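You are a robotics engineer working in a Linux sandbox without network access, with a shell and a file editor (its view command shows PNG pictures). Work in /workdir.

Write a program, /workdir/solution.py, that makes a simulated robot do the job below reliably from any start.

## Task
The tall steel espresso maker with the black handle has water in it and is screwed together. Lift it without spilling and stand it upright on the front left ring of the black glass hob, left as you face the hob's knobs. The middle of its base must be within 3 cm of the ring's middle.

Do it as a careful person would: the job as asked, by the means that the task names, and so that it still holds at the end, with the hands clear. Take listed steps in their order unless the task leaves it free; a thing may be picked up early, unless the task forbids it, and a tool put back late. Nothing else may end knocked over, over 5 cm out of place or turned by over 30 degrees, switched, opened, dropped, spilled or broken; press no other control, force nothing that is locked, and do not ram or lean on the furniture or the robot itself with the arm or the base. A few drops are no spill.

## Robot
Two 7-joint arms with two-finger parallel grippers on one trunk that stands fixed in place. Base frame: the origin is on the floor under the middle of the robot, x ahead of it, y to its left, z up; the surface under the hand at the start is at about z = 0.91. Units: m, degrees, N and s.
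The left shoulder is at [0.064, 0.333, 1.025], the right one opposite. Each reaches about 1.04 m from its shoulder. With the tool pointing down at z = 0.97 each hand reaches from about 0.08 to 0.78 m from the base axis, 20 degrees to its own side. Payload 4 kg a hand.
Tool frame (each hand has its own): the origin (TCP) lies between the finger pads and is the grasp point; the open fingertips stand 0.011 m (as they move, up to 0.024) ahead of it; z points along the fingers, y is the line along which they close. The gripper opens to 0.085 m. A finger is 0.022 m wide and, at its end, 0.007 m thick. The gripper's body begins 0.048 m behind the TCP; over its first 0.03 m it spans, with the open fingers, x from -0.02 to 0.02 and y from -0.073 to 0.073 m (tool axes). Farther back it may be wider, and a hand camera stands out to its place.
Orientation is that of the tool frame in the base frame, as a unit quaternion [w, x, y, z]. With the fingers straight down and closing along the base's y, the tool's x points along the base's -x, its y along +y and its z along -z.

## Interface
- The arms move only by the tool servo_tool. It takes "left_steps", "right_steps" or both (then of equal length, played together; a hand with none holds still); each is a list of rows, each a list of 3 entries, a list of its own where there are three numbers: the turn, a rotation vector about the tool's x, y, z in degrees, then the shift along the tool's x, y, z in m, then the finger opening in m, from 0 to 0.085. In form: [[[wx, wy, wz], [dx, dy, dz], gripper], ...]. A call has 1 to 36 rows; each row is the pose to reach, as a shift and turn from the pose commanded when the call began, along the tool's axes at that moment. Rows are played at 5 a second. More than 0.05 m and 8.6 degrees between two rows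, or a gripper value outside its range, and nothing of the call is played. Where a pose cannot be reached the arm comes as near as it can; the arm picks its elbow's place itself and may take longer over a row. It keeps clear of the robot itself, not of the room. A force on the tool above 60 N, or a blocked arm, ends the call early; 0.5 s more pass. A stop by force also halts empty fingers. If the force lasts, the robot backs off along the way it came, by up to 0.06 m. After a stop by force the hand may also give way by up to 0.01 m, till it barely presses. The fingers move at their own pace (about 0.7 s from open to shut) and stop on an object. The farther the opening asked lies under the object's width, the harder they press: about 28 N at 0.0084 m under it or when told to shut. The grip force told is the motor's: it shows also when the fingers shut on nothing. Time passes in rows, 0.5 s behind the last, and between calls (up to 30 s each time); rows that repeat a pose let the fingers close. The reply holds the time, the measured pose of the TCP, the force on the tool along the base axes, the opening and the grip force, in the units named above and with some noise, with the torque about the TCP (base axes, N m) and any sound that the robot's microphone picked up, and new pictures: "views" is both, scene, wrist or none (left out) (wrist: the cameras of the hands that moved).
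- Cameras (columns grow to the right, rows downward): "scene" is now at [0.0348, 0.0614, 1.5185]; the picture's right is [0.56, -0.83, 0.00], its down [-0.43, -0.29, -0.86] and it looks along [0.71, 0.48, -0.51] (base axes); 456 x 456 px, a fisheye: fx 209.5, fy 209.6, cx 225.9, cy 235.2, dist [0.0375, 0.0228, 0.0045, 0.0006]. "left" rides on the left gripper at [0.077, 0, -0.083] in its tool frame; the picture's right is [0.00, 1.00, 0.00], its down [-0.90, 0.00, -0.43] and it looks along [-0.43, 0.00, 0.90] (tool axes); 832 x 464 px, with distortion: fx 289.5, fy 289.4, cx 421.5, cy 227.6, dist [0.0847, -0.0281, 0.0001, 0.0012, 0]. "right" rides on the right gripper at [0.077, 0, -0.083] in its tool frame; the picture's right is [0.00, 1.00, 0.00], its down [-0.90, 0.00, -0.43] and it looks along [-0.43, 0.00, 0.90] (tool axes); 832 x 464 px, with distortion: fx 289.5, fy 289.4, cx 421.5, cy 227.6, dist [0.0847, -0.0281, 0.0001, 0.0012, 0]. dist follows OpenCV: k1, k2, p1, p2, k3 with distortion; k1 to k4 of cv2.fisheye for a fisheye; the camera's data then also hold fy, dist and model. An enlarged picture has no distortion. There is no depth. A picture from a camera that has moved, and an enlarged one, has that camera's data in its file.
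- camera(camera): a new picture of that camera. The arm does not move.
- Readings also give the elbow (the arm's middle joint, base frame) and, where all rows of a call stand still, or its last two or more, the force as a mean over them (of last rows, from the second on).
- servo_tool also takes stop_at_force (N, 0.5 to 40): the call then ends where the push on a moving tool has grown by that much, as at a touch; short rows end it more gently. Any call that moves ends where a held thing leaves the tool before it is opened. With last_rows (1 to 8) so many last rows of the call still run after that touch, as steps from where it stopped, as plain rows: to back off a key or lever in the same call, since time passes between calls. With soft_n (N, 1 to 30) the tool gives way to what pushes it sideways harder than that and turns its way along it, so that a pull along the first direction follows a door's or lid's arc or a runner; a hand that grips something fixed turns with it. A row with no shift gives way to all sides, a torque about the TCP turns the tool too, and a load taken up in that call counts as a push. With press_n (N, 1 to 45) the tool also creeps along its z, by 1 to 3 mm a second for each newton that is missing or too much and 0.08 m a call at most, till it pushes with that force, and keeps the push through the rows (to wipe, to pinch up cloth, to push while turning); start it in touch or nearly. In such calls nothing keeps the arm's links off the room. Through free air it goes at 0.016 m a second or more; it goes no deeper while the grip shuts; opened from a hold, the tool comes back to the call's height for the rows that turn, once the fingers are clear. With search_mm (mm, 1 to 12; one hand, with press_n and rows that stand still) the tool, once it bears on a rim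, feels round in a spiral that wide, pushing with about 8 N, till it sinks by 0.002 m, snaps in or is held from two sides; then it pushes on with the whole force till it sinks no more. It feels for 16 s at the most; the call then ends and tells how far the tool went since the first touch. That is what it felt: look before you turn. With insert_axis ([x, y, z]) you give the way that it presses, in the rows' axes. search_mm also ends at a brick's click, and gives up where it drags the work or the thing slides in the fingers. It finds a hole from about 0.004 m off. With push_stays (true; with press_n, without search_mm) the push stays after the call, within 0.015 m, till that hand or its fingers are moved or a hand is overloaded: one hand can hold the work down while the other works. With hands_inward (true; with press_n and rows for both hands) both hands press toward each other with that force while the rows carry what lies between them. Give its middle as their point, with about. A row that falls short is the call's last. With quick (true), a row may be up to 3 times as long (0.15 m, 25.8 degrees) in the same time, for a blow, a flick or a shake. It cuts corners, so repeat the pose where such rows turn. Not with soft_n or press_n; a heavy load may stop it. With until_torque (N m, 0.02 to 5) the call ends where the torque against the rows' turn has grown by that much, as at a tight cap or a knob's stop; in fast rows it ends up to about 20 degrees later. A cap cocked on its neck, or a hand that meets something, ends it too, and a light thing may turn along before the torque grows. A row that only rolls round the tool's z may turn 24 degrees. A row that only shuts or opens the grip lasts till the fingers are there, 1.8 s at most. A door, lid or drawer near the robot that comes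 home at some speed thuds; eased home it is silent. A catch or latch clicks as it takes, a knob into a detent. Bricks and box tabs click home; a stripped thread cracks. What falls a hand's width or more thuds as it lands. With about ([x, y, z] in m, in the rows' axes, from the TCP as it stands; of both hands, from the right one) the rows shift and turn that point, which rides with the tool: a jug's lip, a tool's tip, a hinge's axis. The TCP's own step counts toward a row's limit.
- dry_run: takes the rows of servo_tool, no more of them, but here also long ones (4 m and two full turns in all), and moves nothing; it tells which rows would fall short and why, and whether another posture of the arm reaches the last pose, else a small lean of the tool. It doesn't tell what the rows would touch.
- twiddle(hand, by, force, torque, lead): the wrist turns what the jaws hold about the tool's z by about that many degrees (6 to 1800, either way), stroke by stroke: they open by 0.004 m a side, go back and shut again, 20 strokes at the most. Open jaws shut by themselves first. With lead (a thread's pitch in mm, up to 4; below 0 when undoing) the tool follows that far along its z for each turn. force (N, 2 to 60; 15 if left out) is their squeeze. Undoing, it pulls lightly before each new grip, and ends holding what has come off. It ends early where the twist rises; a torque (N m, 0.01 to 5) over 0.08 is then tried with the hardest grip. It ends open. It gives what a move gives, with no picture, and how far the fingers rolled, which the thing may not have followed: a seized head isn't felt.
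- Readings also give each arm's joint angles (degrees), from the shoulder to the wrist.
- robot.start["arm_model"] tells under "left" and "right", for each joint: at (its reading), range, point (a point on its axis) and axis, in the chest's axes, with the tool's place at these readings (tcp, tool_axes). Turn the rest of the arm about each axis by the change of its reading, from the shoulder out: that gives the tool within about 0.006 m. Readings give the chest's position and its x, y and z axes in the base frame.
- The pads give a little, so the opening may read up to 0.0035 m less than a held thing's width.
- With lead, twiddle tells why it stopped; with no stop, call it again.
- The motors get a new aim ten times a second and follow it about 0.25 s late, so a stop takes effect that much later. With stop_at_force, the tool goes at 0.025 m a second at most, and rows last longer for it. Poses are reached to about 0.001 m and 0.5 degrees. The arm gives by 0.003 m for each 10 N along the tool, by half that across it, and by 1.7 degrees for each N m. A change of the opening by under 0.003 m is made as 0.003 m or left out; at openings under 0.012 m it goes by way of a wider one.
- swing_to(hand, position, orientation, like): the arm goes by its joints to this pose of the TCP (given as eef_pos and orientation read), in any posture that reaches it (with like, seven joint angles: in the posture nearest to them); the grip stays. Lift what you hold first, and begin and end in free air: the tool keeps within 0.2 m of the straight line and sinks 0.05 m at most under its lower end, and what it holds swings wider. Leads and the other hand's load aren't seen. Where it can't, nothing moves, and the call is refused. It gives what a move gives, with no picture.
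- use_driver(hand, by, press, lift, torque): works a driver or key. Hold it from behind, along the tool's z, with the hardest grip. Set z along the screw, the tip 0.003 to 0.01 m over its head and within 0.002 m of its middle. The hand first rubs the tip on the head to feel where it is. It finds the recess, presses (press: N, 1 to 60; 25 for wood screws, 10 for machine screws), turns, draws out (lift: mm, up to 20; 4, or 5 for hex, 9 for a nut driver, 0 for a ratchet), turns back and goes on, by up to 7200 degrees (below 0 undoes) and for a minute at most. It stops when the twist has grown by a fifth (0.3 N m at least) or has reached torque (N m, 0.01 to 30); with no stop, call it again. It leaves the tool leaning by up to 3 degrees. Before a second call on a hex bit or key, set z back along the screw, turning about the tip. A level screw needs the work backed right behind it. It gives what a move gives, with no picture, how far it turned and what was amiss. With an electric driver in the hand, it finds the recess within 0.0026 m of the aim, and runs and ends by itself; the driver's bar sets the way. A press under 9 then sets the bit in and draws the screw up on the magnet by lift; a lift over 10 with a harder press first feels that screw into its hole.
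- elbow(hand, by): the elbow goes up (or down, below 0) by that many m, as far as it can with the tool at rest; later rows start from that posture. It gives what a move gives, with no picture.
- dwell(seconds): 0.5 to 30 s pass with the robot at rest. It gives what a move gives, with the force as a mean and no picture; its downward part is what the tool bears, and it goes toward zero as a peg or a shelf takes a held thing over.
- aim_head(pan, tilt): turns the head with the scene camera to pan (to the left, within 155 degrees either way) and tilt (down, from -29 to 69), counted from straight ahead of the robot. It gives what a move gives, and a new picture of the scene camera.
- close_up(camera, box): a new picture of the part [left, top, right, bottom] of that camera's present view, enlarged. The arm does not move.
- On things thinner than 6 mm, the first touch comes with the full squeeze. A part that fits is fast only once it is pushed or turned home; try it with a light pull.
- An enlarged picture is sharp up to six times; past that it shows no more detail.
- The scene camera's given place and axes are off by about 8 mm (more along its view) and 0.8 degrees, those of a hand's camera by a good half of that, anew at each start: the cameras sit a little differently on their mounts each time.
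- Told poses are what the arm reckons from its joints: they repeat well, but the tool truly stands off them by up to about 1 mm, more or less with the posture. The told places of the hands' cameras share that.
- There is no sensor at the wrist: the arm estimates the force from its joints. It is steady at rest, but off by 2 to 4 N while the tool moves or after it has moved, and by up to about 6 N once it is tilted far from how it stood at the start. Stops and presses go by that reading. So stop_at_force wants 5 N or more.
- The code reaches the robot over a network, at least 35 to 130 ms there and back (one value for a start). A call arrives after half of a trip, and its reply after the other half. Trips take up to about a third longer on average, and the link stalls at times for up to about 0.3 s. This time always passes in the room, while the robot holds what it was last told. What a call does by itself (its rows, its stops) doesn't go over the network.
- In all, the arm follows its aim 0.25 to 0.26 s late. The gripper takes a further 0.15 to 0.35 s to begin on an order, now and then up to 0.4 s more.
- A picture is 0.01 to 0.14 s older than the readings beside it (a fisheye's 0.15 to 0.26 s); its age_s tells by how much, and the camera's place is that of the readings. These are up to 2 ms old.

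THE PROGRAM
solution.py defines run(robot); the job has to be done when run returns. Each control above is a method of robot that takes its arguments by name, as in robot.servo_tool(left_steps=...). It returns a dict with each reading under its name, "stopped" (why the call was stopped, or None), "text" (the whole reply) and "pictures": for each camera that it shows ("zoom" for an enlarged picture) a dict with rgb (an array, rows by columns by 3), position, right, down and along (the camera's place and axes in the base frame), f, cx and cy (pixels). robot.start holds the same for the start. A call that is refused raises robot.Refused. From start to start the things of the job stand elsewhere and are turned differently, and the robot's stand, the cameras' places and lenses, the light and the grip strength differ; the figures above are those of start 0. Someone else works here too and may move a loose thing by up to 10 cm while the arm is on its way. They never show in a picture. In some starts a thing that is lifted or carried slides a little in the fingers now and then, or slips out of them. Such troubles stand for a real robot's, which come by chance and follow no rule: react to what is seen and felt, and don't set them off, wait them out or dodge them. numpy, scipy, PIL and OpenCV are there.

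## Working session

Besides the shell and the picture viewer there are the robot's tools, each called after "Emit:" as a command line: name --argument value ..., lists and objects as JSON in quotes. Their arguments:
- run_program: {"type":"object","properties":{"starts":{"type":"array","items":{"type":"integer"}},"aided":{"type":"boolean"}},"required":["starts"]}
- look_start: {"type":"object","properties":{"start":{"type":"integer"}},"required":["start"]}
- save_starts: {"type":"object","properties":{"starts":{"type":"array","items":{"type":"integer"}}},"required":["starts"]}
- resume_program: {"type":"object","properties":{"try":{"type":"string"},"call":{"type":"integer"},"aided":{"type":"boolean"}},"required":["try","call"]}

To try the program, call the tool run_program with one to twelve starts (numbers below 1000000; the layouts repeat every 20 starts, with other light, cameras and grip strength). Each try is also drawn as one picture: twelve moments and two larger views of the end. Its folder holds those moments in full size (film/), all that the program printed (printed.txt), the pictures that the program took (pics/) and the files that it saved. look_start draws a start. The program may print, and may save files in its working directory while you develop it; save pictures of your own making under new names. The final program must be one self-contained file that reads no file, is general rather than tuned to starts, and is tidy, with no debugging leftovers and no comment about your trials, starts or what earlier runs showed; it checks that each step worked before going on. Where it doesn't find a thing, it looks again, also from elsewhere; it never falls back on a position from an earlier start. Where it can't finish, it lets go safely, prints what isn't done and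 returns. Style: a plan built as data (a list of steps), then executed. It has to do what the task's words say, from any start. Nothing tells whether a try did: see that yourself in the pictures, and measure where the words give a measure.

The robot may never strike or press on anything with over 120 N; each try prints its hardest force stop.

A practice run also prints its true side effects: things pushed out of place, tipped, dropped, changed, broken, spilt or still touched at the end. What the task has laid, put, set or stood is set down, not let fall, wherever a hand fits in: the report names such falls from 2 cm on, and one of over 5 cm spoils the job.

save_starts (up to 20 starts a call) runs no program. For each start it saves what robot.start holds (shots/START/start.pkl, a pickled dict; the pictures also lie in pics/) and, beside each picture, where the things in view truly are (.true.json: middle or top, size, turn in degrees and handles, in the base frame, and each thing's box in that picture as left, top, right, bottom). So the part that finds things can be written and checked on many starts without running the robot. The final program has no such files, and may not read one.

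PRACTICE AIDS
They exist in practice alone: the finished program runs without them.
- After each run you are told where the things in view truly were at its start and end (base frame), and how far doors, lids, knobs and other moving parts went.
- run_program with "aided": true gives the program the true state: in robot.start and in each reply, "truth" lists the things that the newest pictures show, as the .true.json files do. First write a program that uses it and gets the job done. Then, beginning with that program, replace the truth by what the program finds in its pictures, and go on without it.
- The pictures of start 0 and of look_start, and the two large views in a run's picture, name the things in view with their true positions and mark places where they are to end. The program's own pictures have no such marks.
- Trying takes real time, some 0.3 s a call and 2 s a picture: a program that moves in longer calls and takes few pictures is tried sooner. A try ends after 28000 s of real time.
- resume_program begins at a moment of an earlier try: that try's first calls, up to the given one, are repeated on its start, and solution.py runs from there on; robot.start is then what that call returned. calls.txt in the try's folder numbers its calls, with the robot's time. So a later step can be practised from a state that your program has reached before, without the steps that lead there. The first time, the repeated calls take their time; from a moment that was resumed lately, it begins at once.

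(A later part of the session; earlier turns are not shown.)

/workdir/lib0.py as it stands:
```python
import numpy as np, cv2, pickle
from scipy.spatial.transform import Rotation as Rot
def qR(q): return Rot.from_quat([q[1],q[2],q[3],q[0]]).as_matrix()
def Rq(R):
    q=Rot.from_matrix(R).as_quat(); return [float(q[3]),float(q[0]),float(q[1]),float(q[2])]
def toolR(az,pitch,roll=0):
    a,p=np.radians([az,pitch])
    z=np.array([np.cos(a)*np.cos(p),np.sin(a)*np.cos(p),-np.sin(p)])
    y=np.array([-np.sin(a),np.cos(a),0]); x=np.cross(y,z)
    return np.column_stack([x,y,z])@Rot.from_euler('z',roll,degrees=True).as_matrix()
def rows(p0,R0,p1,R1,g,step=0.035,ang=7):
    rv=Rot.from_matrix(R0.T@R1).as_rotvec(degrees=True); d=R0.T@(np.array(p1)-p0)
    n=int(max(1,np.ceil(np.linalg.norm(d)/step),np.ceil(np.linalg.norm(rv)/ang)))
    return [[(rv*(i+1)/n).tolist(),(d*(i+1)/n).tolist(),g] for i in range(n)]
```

Emit:
run_program --starts '[0]' --aided true

```text
start 0: the program ran to its end; ended at 2 s after 9 calls; force stops 0; side effects: none; picture: runs/002_start0/film.png
truly, at the start (base frame, m): espresso maker boiler middle [0.911, 0.026, 0.946], turned -94.0 degrees; front left ring top [0.745, 0.155, 0.912], turned -90.0 degrees; espresso cup middle [0.645, 0.43, 0.938], turned 150.0 degrees; espresso cup middle [0.75, 0.42, 0.938], turned 110.0 degrees; oven temperature dial middle [0.325, -0.22, 0.802], turned to 0.0 degrees (shut 0.0, open 260.0); oven mode dial middle [0.325, 0.12, 0.802], turned to 0.0 degrees (shut 0.0, open 270.0); top cutlery unit drawer middle [0.54, 0.552, 0.78], slid to 0.0 (shut 0.0, open 0.475); teaspoon middle [0.73, 0.525, 0.917], turned 5.0 degrees; saucer middle [0.68, 0.61, 0.918], turned -90.0 degrees
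truly, at the end (base frame, m): espresso maker boiler middle [0.911, 0.026, 0.946], turned -94.0 degrees; front left ring top [0.745, 0.155, 0.912], turned -90.0 degrees; espresso cup middle [0.645, 0.43, 0.938], turned 150.0 degrees; espresso cup middle [0.75, 0.42, 0.938], turned 110.0 degrees; oven temperature dial middle [0.325, -0.22, 0.802], turned to 0.0 degrees (shut 0.0, open 260.0); oven mode dial middle [0.325, 0.12, 0.802], turned to 0.0 degrees (shut 0.0, open 270.0); top cutlery unit drawer middle [0.54, 0.552, 0.78], slid to 0.0 (shut 0.0, open 0.475); teaspoon middle [0.73, 0.525, 0.917], turned 5.0 degrees; saucer middle [0.68, 0.61, 0.918], turned -90.0 degrees
truly, parts that move: oven temperature dial turns from 0 (shut) to 260 (open) degrees: 0 at the start, 0 to 0 on the way, 0 at the end; oven mode dial turns from 0 (shut) to 270 (open) degrees: 0 at the start, 0 to 0 on the way, 0 at the end; top cutlery unit drawer slides from 0 (shut) to 475 (open) mm: 0 at the start, 0 to 0 on the way, 0 at the end
0, 0.0], 'pivot': [0.336, -0.22, 0.802], 'now': 0.0, 'shut_open': [0.0, 260.0]}, {'name': 'oven mode dial', 'centre': [0.325, 0.12, 0.802], 'handles': [[0.322, 0.12, 0.802]], 'moves': 'turns', 'axis': [1.0, 0.0, 0.0], 'pivot': [0.336, 0.12, 0.802], 'now': 0.0, 'shut_open': [0.0, 270.0]}, {'name': 'top cutlery unit drawer', 'centre': [0.54, 0.552, 0.78], 'handles': [[0.294, 0.552, 0.797]], 'moves': 'slides', 'axis': [-1.0, 0.0, 0.0], 'now': 0.0, 'shut_open': [0.0, 0.475]}, {'name': 'teaspoon', 'centre': [0.73, 0.525, 0.917], 'size': [0.14, 0.029, 0.014], 'yaw': 5.0, 'tilt': 0, 'foot_top_z': [0.91, 0.924], 'handles': [[0.711, 0.523, 0.917]]}, {'name': 'saucer', 'centre': [0.68, 0.61, 0.918], 'size': [0.12, 0.118, 0.016], 'yaw': -90.0, 'tilt': 0,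 'foot_top_z': [0.91, 0.926]}]
t: 1.5
left_eef_pos: [0.4538, 0.2997, 1.105]
left_orientation: [0.002, 0.0, 1.0, 0.0]
left_wrist_force: [-0.1, -0.1, -0.1]
left_moment: [0.0, -0.01, -0.01]
left_opening: 0.0851
left_grasp_force: 0.1
left_joint angles: [52.9, 17.2, 67.1, 84.8, -15.9, 88.2, -166.3]
left_elbow: [0.1459, 0.2321, 1.4251]
right_eef_pos: [0.354, -0.1262, 1.1594]
right_orientation: [0.0, 0.0, 1.0, 0.0]
right_wrist_force: [0.1, 0.0, 0.1]
right_moment: [0.01, 0.01, 0.0]
right_opening: 0.0851
right_grasp_force: 0.1
right_joint angles: [31.3, 6.2, -3.7, 79.2, 0.4, 94.7, 145.1]
right_elbow: [0.101, -0.3111, 1.4429]
chest position: [0.0001, 0.0, 1.0246]
chest axes: [[1.0, 0.0, 0.0], [0.0, 1.0, 0.0], [0.0, 0.0, 1.0]]
head pan, tilt: [0.0, 35.0]
{'position': array([ 0.051 , -0.    ,  1.5107]), 'right': array([ 7.e-04, -1.e+00,  0.e+00]), 'down': array([-5.741e-01, -4.000e-04, -8.188e-01]), 'along': array([ 8.188e-01,  6.000e-04, -5.741e-01]), 'f': 543.0, 'cx': 215.0, 'cy': 212.9, 'age_s': 0.204} (456, 456, 3)
{'position': array([ 0.051 , -0.    ,  1.5107]), 'right': array([ 7.e-04, -1.e+00,  0.e+00]), 'down': array([-5.741e-01, -4.000e-04, -8.188e-01]), 'along': array([ 8.188e-01,  6.000e-04, -5.741e-01]), 'f': 1222.7, 'cx': 227.1, 'cy': 301.9, 'age_s': 0.208} (456, 456, 3)
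0 45 180 [0.6, -0.1, 1.15] every row is in reach
0 45 0 [0.6, -0.1, 1.15] every row is in reach
20 20 180 [0.7, -0.05, 1.05] every row is in reach
20 20 0 [0.7, -0.05, 1.05] every row is in reach
60 20 180 [0.85, -0.1, 1.05] every row is in reach
60 20 0 [0.85, -0.1, 1.05] right hand would fall short: row 13, 14, 15 (row 13: joint 7 at its end (1 is at the shoulder); short by 0.027 m and 5.0 degrees; another posture of the arm reaches the last pose)
```

```bash
cd /workdir; ls -R runs/002_start0 | head -50; cat runs/002_start0/calls.txt; head -c 1500 runs/002_start0/printed.txt; python3 -c "
import cv2,glob,numpy as np
f=sorted(glob.glob('runs/002_start0/pics/*.png'));print(f)
a=[cv2.imread(x) for x in f if 'scene' in x or 'zoom' in x][-3:]
cv2.imwrite('/tmp/a.png',cv2.resize(np.hstack(a),None,fx=1.4,fy=1.4,interpolation=cv2.INTER_CUBIC))"
```

```text
runs/002_start0:
calls.txt
film
film.png
pics
printed.txt
solution.py

runs/002_start0/film:
00_0s.png
01_0s.png
02_0s.png
03_1s.png
04_1s.png
05_1s.png
06_1s.png
07_1s.png
08_1s.png
09_2s.png
10_2s.png
11_2s.png

runs/002_start0/pics:
000_left.json
000_left.png
000_right.json
000_right.png
000_scene.json
000_scene.png
001_scene.json
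001_scene.png
002_zoom.json
002_zoom.png
003_zoom.json
003_zoom.png
1 1.5 s aim_head
2 1.5 s close_up
3 1.6 s close_up
4 1.7 s dry_run
5 1.7 s dry_run
6 1.8 s dry_run
7 1.8 s dry_run
8 1.9 s dry_run
9 1.9 s dry_run
[{'name': 'espresso maker boiler', 'centre': [0.911, 0.026, 0.946], 'size': [0.104, 0.102, 0.068], 'yaw': -94.0, 'tilt': 0, 'foot_top_z': [0.912, 0.98]}, {'name': 'front left ring', 'top': [0.745, 0.155, 0.912], 'size': [0.19, 0.19], 'yaw': -90.0}, {'name': 'espresso cup', 'centre': [0.645, 0.43, 0.938], 'size': [0.084, 0.06, 0.056], 'yaw': 150.0, 'tilt': 0, 'foot_top_z': [0.91, 0.966], 'handles': [[0.612, 0.449, 0.947]]}, {'name': 'espresso cup', 'centre': [0.75, 0.42, 0.938], 'size': [0.084, 0.06, 0.056], 'yaw': 110.0, 'tilt': 0, 'foot_top_z': [0.91, 0.966], 'handles': [[0.737, 0.456, 0.947]]}, {'name': 'oven temperature dial', 'centre': [0.325, -0.22, 0.802], 'handles': [[0.322, -0.22, 0.802]], 'moves': 'turns', 'axis': [1.0, 0.0, 0.0], 'pivot': [0.336, -0.22, 0.802], 'now': 0.0, 'shut_open': [0.0, 260.0]}, {'name': 'oven mode dial', 'centre': [0.325, 0.12, 0.802], 'handles': [[0.322, 0.12, 0.802]], 'moves': 'turns', 'axis': [1.0, 0.0, 0.0], 'pivot': [0.336, 0.12, 0.802], 'now': 0.0, 'shut_open': [0.0, 270.0]}, {'name': 'top cutlery unit drawer', 'centre': [0.54, 0.552, 0.78], 'handles': [[0.294, 0.552, 0.797]], 'moves': 'slides', 'axis': [-1.0, 0.0, 0.0], 'now': 0.0, 'shut_open': [0.0, 0.475]}, {'name': 'teaspoon', 'centre': [0.73, 0.525, 0.917], 'size': [0.14, 0.029, 0.014], 'yaw': 5.0, 'tilt': 0, 'foot_top_z': [0.91, 0.924], 'handles': [[0.711, 0.523, 0.917]]}, {'name': 'saucer', 'centre': [0.68, 0.61, 0.918], 'size': [0.12, 0.118, 0.016], 'yaw': -90.0, 'tilt': 0, 'foot['runs/002_start0/pics/000_left.png', 'runs/002_start0/pics/000_right.png', 'runs/002_start0/pics/000_scene.png',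 'runs/002_start0/pics/001_scene.png', 'runs/002_start0/pics/002_zoom.png', 'runs/002_start0/pics/003_zoom.png']
```

View /tmp/a.png

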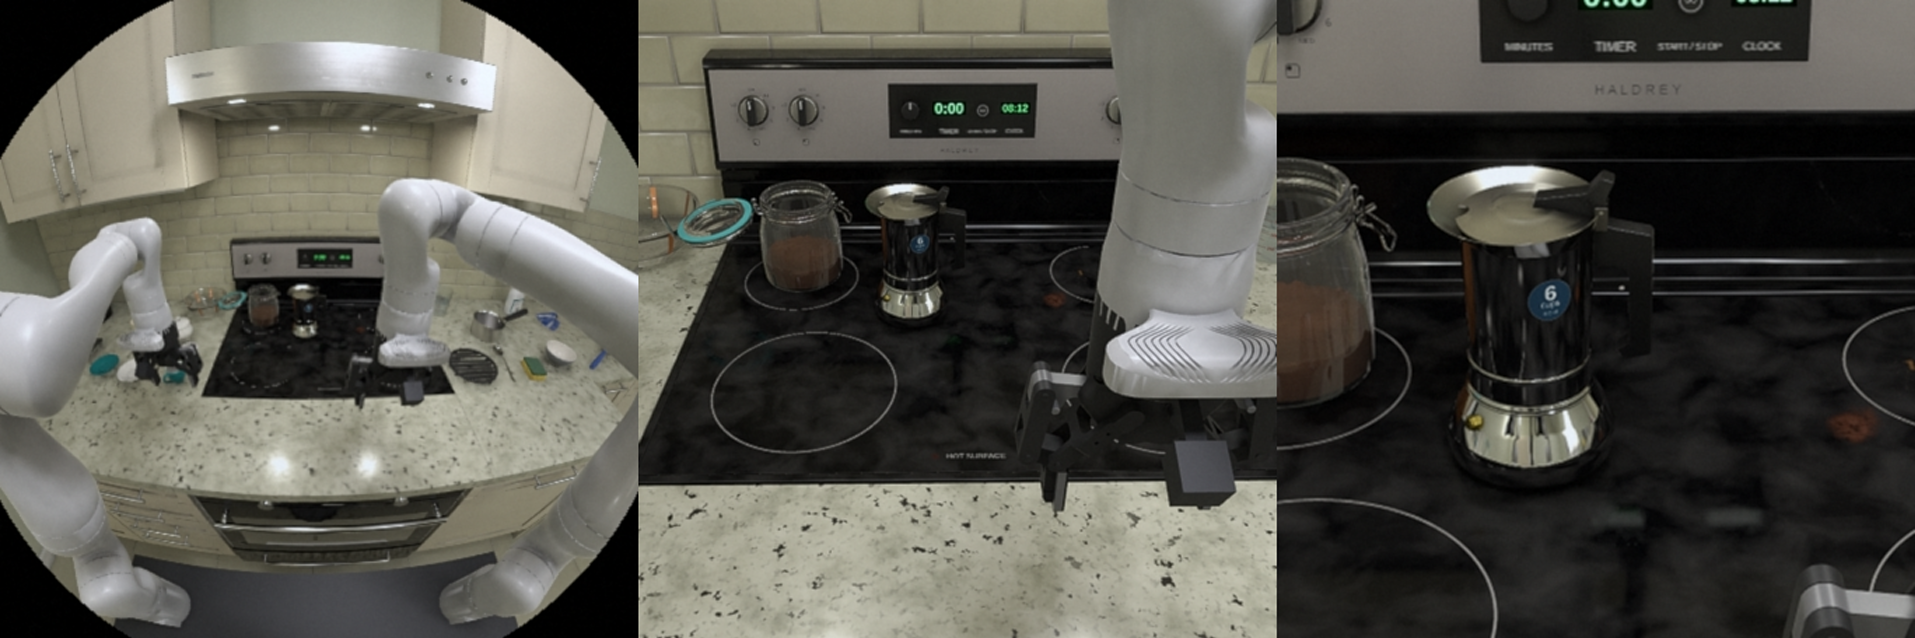

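View /workdir/runs/002_start0/film.png

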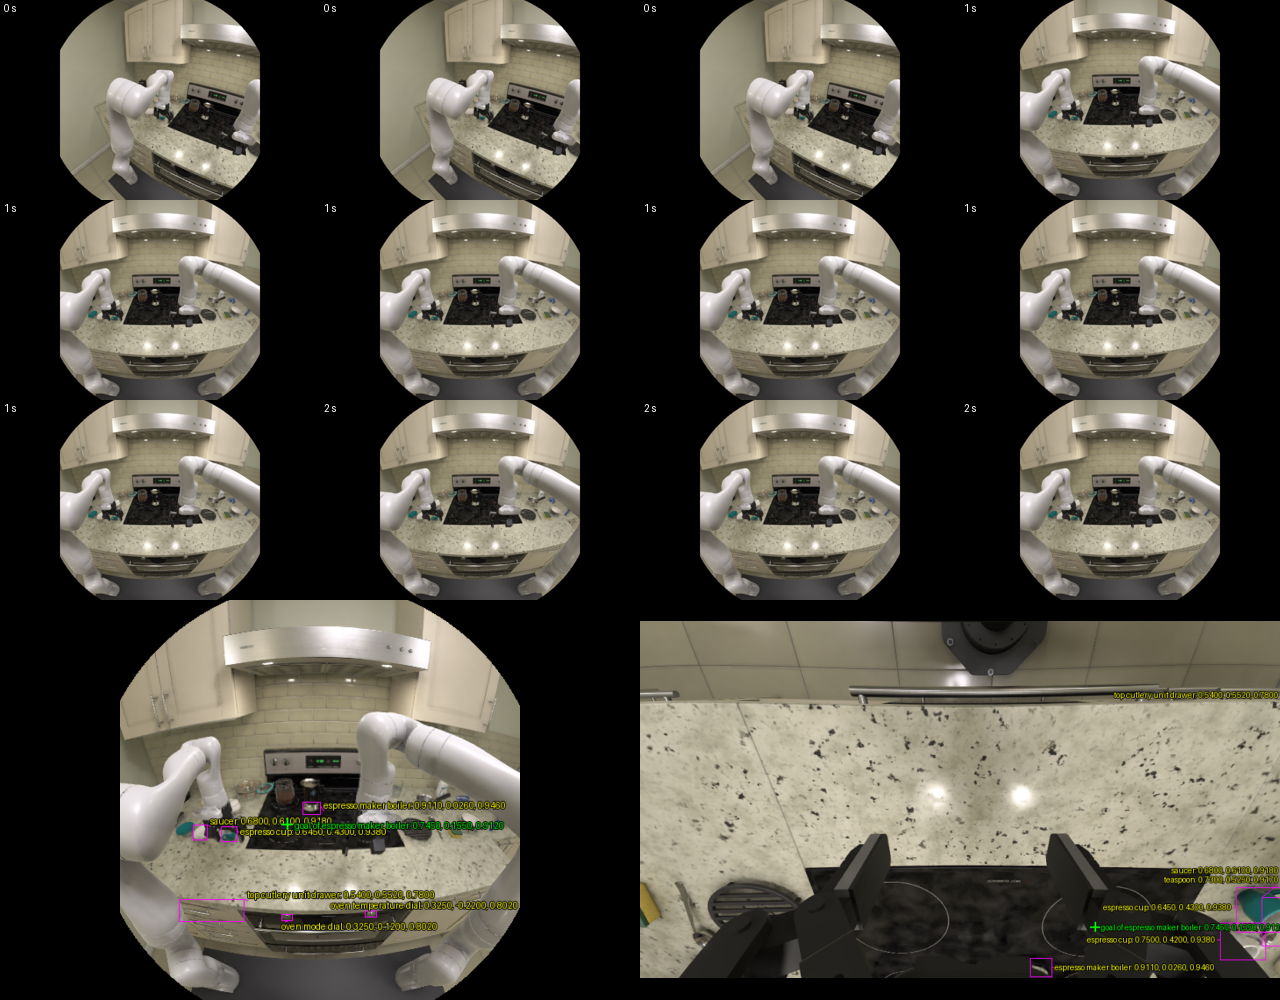

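```bash
cd /workdir; cat >> lib0.py <<'E'
class H:
    def __init__(s,robot): s.robot=robot; s.last=robot.start; s.n=0
    def pose(s,h): return np.array(s.last[h+'_eef_pos']),qR(s.last[h+'_orientation'])
    def move(s,h,p,R,g=0.085,step=0.035,**k):
        p0,R0=s.pose(h); rr=rows(p0,R0,p,R,g,step); rr+= [rr[-1]]*1
        s.last=s.robot.servo_tool(**{h+'_steps':rr},**k); s.log(h); return s.last
    def swing(s,h,p,R,**k):
        s.last=s.robot.swing_to(hand=h,position=[float(v) for v in p],orientation=Rq(R),**k); s.log(h); return s.last
    def log(s,h):
        r=s.last; print(r['t'],h,r[h+'_eef_pos'],r[h+'_joint angles'],'el',r[h+'_elbow'],'F',r[h+'_wrist_force'],r[h+'_moment'],r[h+'_opening'],r[h+'_grasp_force'],r['stopped'])
    def keep(s,name,r):
        pickle.dump(r,open(name+'.pkl','wb'))
def potxy(r):
    return np.array([t for t in r['truth'] if t['name']=='espresso maker boiler'][0]['centre'][:2])
E
cat lib0.py > solution.py; cat >> solution.py <<'E'
def run(robot):
    h=H(robot); c=potxy(robot.start)
    h.swing('right',[0.5,-0.4,1.15],toolR(0,30,180))
    h.swing('left',[0.5,0.35,1.15],toolR(0,30,180))
    r=robot.aim_head(pan=0,tilt=35)
    h.keep('s0',robot.close_up(camera='scene',box=[140,170,320,310]))
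    for hand,az,d,z,pitch in [('left',-40,0.25,1.12,20),('left',-40,0.16,1.02,10),('left',-4,0.16,1.0,0),('left',-4,0.10,1.0,0)]:
        R=toolR(az,pitch,180); a=np.radians(az)
        h.move(hand,[c[0]-d*np.cos(a),c[1]-d*np.sin(a),z],R)
        r=robot.camera(camera=hand); h.keep(f'w{h.n}',r); 
        h.keep(f'z{h.n}',robot.close_up(camera=hand,box=[216,0,616,400])); h.n+=1
    h.keep('s1',robot.close_up(camera='scene',box=[170,190,260,280]))
    h.move('left',[0.65,0.1,1.1],toolR(0,0,180))
    h.move('left',[0.5,0.35,1.15],toolR(0,30,180))
    for hand,az,d,z,pitch in [('right',30,0.25,1.15,20),('right',50,0.2,1.05,10),('right',20,0.1,1.2,35)]:
        R=toolR(az,pitch,180); a=np.radians(az)
        h.move(hand,[c[0]-d*np.cos(a),c[1]-d*np.sin(a),z],R)
        r=robot.camera(camera=hand); h.keep(f'w{h.n}',r); 
        h.keep(f'z{h.n}',robot.close_up(camera=hand,box=[216,0,616,400])); h.n+=1
    h.move('right',[0.65,-0.05,1.15],toolR(90,0,180))
    h.keep('s2',robot.close_up(camera='scene',box=[170,170,330,330]))
E
```

```text
(no output)
```

Emit:
run_program --starts '[2]' --aided true

```text
start 2: the program ran to its end; ended at 38 s after 30 calls; force stops 0; side effects: none; picture: runs/003_start2/film.png
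truly, at the start (base frame, m): espresso maker boiler middle [0.861, 0.019, 0.946], turned -94.0 degrees; front left ring top [0.695, 0.155, 0.912], turned -90.0 degrees; espresso cup middle [0.595, 0.43, 0.938], turned 150.0 degrees; oven temperature dial middle [0.275, -0.22, 0.802], turned to 0.0 degrees (shut 0.0, open 260.0); oven mode dial middle [0.275, 0.12, 0.802], turned to 0.0 degrees (shut 0.0, open 270.0); espresso cup middle [0.7, 0.42, 0.938], turned 110.0 degrees; espresso maker lid middle [0.86, 0.011, 1.08], turned to -0.0 degrees (shut 0.0, open 108.0); espresso maker top middle [0.86, 0.01, 1.024], turned -94.0 degrees
truly, at the end (base frame, m): espresso maker boiler middle [0.861, 0.019, 0.946], turned -94.0 degrees; front left ring top [0.695, 0.155, 0.912], turned -90.0 degrees; espresso maker lid middle [0.86, 0.011, 1.08], turned to -0.0 degrees (shut 0.0, open 108.0); espresso cup middle [0.595, 0.43, 0.938], turned 150.0 degrees; espresso maker top middle [0.86, 0.01, 1.024], turned -94.0 degrees; espresso cup middle [0.7, 0.42, 0.938], turned 110.0 degrees; teaspoon middle [0.68, 0.525, 0.917], turned 5.0 degrees; saucer middle [0.63, 0.61, 0.918], turned -90.0 degrees; swing-top jar clasp middle [0.981, 0.121, 1.005], turned to 33.0 degrees (shut 0.0, open 75.0); sugar bowl lid middle [0.835, 0.495, 0.986], turned -90.0 degrees; top cutlery unit drawer middle [0.49, 0.552, 0.78], slid to 0.0 (shut 0.0, open 0.475); sugar bowl middle [0.835, 0.495, 0.942], turned -90.0 degrees; timer start key middle [1.074, -0.08, 1.126], slid to -0.0 (shut 0.0, open 0.002); timer dial middle [1.068, 0.028, 1.128], turned to 0.0 degrees (shut 0.0, open 300.0); swing-top coffee jar middle [0.959, 0.187, 0.977], turned -71.0 degrees; swing-top jar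 lid middle [0.923, 0.294, 1.019], turned to 192.0 degrees (shut 0.0, open 192.0)
truly, parts that move: oven temperature dial turns from 0 (shut) to 260 (open) degrees: 0 at the start, 0 to 0 on the way, 0 at the end; oven mode dial turns from 0 (shut) to 270 (open) degrees: 0 at the start, 0 to 0 on the way, 0 at the end; espresso maker lid turns from 0 (shut) to 108 (open) degrees: -0 at the start, -0 to -0 on the way, -0 at the end; top cutlery unit drawer slides from 0 (shut) to 475 (open) mm: 0 at the start, 0 to 0 on the way, 0 at the end; swing-top jar lid turns from 0 (shut) to 192 (open) degrees: 192 at the start, 192 to 192 on the way, 192 at the end; swing-top jar clasp turns from 0 (shut) to 75 (open) degrees: 33 at the start, 33 to 33 on the way, 33 at the end; rear left ring knob turns from 0 (shut) to 285 (open) degrees: 0 at the start, 0 to 0 on the way, 0 at the end; front left ring knob turns from 0 (shut) to 285 (open) degrees: 0 at the start, 0 to 0 on the way, 0 at the end
4.5 right [0.5002, -0.4002, 1.1506] [-18.4, -14.1, 3.1, 128.2, -67.2, 19.6, 77.6] el [-0.0379, -0.3031, 1.4329] F [0.3, -0.9, 1.1] [0.05, 0.17, 0.32] 0.0851 0.0 None
9.4 left [0.4999, 0.3501, 1.1502] [-42.3, -17.6, -24.2, 128.8, -72.5, 21.1, 74.9] el [-0.0399, 0.2469, 1.4249] F [-1.2, -3.1, -0.4] [0.16, -0.23, 0.43] 0.0851 0.2 None
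13.2 left [0.6696, 0.1793, 1.1203] [-23.5, 21.7, -23.9, 108.0, -99.8, 34.6, 127.5] el [0.1989, 0.397, 1.417] F [-1.1, -4.3, 0.4] [0.06, 0.02, 0.59] 0.0851 0.0 None
14.9 left [0.7387, 0.1226, 1.0204] [-6.5, 42.2, -11.6, 106.1, -131.9, 50.9, 162.2] el [0.3391, 0.3669, 1.3371] F [-1.2, -3.2, 0.2] [-0.09, 0.07, 0.52] 0.0851 0.1 None
20.9 left [0.7015, 0.0296, 1.0003] [84.7, 97.3, 95.3, 110.8, -172.0, 30.1, 74.7] el [0.1111, -0.084, 0.9649] F [-1.6, -3.8, -0.9] [-0.12, -0.01, 0.64] 0.0851 0.1 None
22.0 left [0.7209, 0.0277, 1.0033] [82.2, 98.4, 97.2, 107.4, -169.6, 29.4, 70.4] el [0.129, -0.0801, 0.957] F [-1.0, -2.4, -0.8] [-0.03, 0.03, 0.4] 0.0851 0.0 stopped in row 3 (left hand): the arm was blocked; the commanded pose is now the measured one
23.9 left [0.6509, 0.0997, 1.0987] [86.2, 88.7, 108.1, 123.2, -151.2, 41.1, 67.5] el [0.101, -0.089, 1.0281] F [-2.6, -3.4, -0.3] [-0.14, -0.01, 0.53] 0.0851 0.0 None
26.6 left [0.4989, 0.3492, 1.1501] [84.4, 39.4, 141.1, 130.8, -84.4, 65.9, 85.0] el [0.103, 0.0631, 1.3482] F [-1.5, -4.3, -1.4] [0.13, -0.37, 0.59] 0.0851 0.0 None
29.4 right [0.6444, -0.1054, 1.1504] [5.3, 12.0, -9.3, 113.3, -133.9, 19.6, 143.2] el [0.147, -0.3269, 1.4371] F [-0.3, -0.8, 2.3] [-0.1, 0.28, 0.02] 0.0851 0.0 None
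31.1 right [0.7325, -0.1348, 1.05] [-11.8, 41.7, -11.1, 99.1, -110.6, 54.3, 146.1] el [0.332, -0.392, 1.34] F [-2.0, 0.6, 3.3] [-0.42, 0.13, -0.42] 0.0851 0.1 None
34.6 right [0.7668, -0.0148, 1.1991] [51.6, 34.8, 52.0, 64.3, -44.7, 39.6, 22.1] el [0.2182, -0.1431, 1.367] F [-0.4, 0.3, 1.5] [-0.18, 0.13, 0.09] 0.0851 0.0 None
38.2 right [0.6505, -0.0498, 1.15] [-14.1, 50.8, -22.8, 70.1, -74.9, 80.7, 117.5] el [0.3729, -0.4149, 1.2918] F [-2.5, -0.1, 2.6] [-0.32, 0.0, -0.39] 0.0851 0.1 None
```

```bash
cd /workdir; ls runs/003_start2 runs/003_start2/pics; cat > grid.py <<'E'
import cv2,sys,numpy as np
out,cols=sys.argv[1],int(sys.argv[2]); fs=sys.argv[3:]
ims=[cv2.imread(f) for f in fs]
h=max(i.shape[0] for i in ims); w=max(i.shape[1] for i in ims)
rows=(len(ims)+cols-1)//cols
G=np.zeros((rows*h,cols*w,3),np.uint8)
for k,(i,f) in enumerate(zip(ims,fs)):
    i=i.copy(); cv2.putText(i,'/'.join(f.split('/')[-3:])[-32:],(3,12),0,0.4,(0,255,255),1)
    G[k//cols*h:k//cols*h+i.shape[0],k%cols*w:k%cols*w+i.shape[1]]=i
cv2.imwrite(out,G)
E
python3 grid.py /tmp/a.png 2 $(ls runs/003_start2/pics/*{left,right}.png | sort | tail -7); python3 grid.py /tmp/b.png 3 $(ls runs/003_start2/pics/*zoom.png)
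```

```text
runs/003_start2:
calls.txt
film
film.png
pics
printed.txt
s0.pkl
s1.pkl
s2.pkl
solution.py
w0.pkl
w1.pkl
w2.pkl
w3.pkl
w4.pkl
w5.pkl
w6.pkl
z0.pkl
z1.pkl
z2.pkl
z3.pkl
z4.pkl
z5.pkl
z6.pkl

runs/003_start2/pics:
000_left.json
000_left.png
000_right.json
000_right.png
000_scene.json
000_scene.png
004_scene.json
004_scene.png
005_zoom.json
005_zoom.png
007_left.json
007_left.png
008_zoom.json
008_zoom.png
010_left.json
010_left.png
011_zoom.json
011_zoom.png
014_left.json
014_left.png
015_zoom.json
015_zoom.png
017_left.json
017_left.png
018_zoom.json
018_zoom.png
019_zoom.json
019_zoom.png
024_right.json
024_right.png
025_zoom.json
025_zoom.png
027_right.json
027_right.png
028_zoom.json
028_zoom.png
031_right.json
031_right.png
032_zoom.json
032_zoom.png
034_zoom.json
034_zoom.png
```

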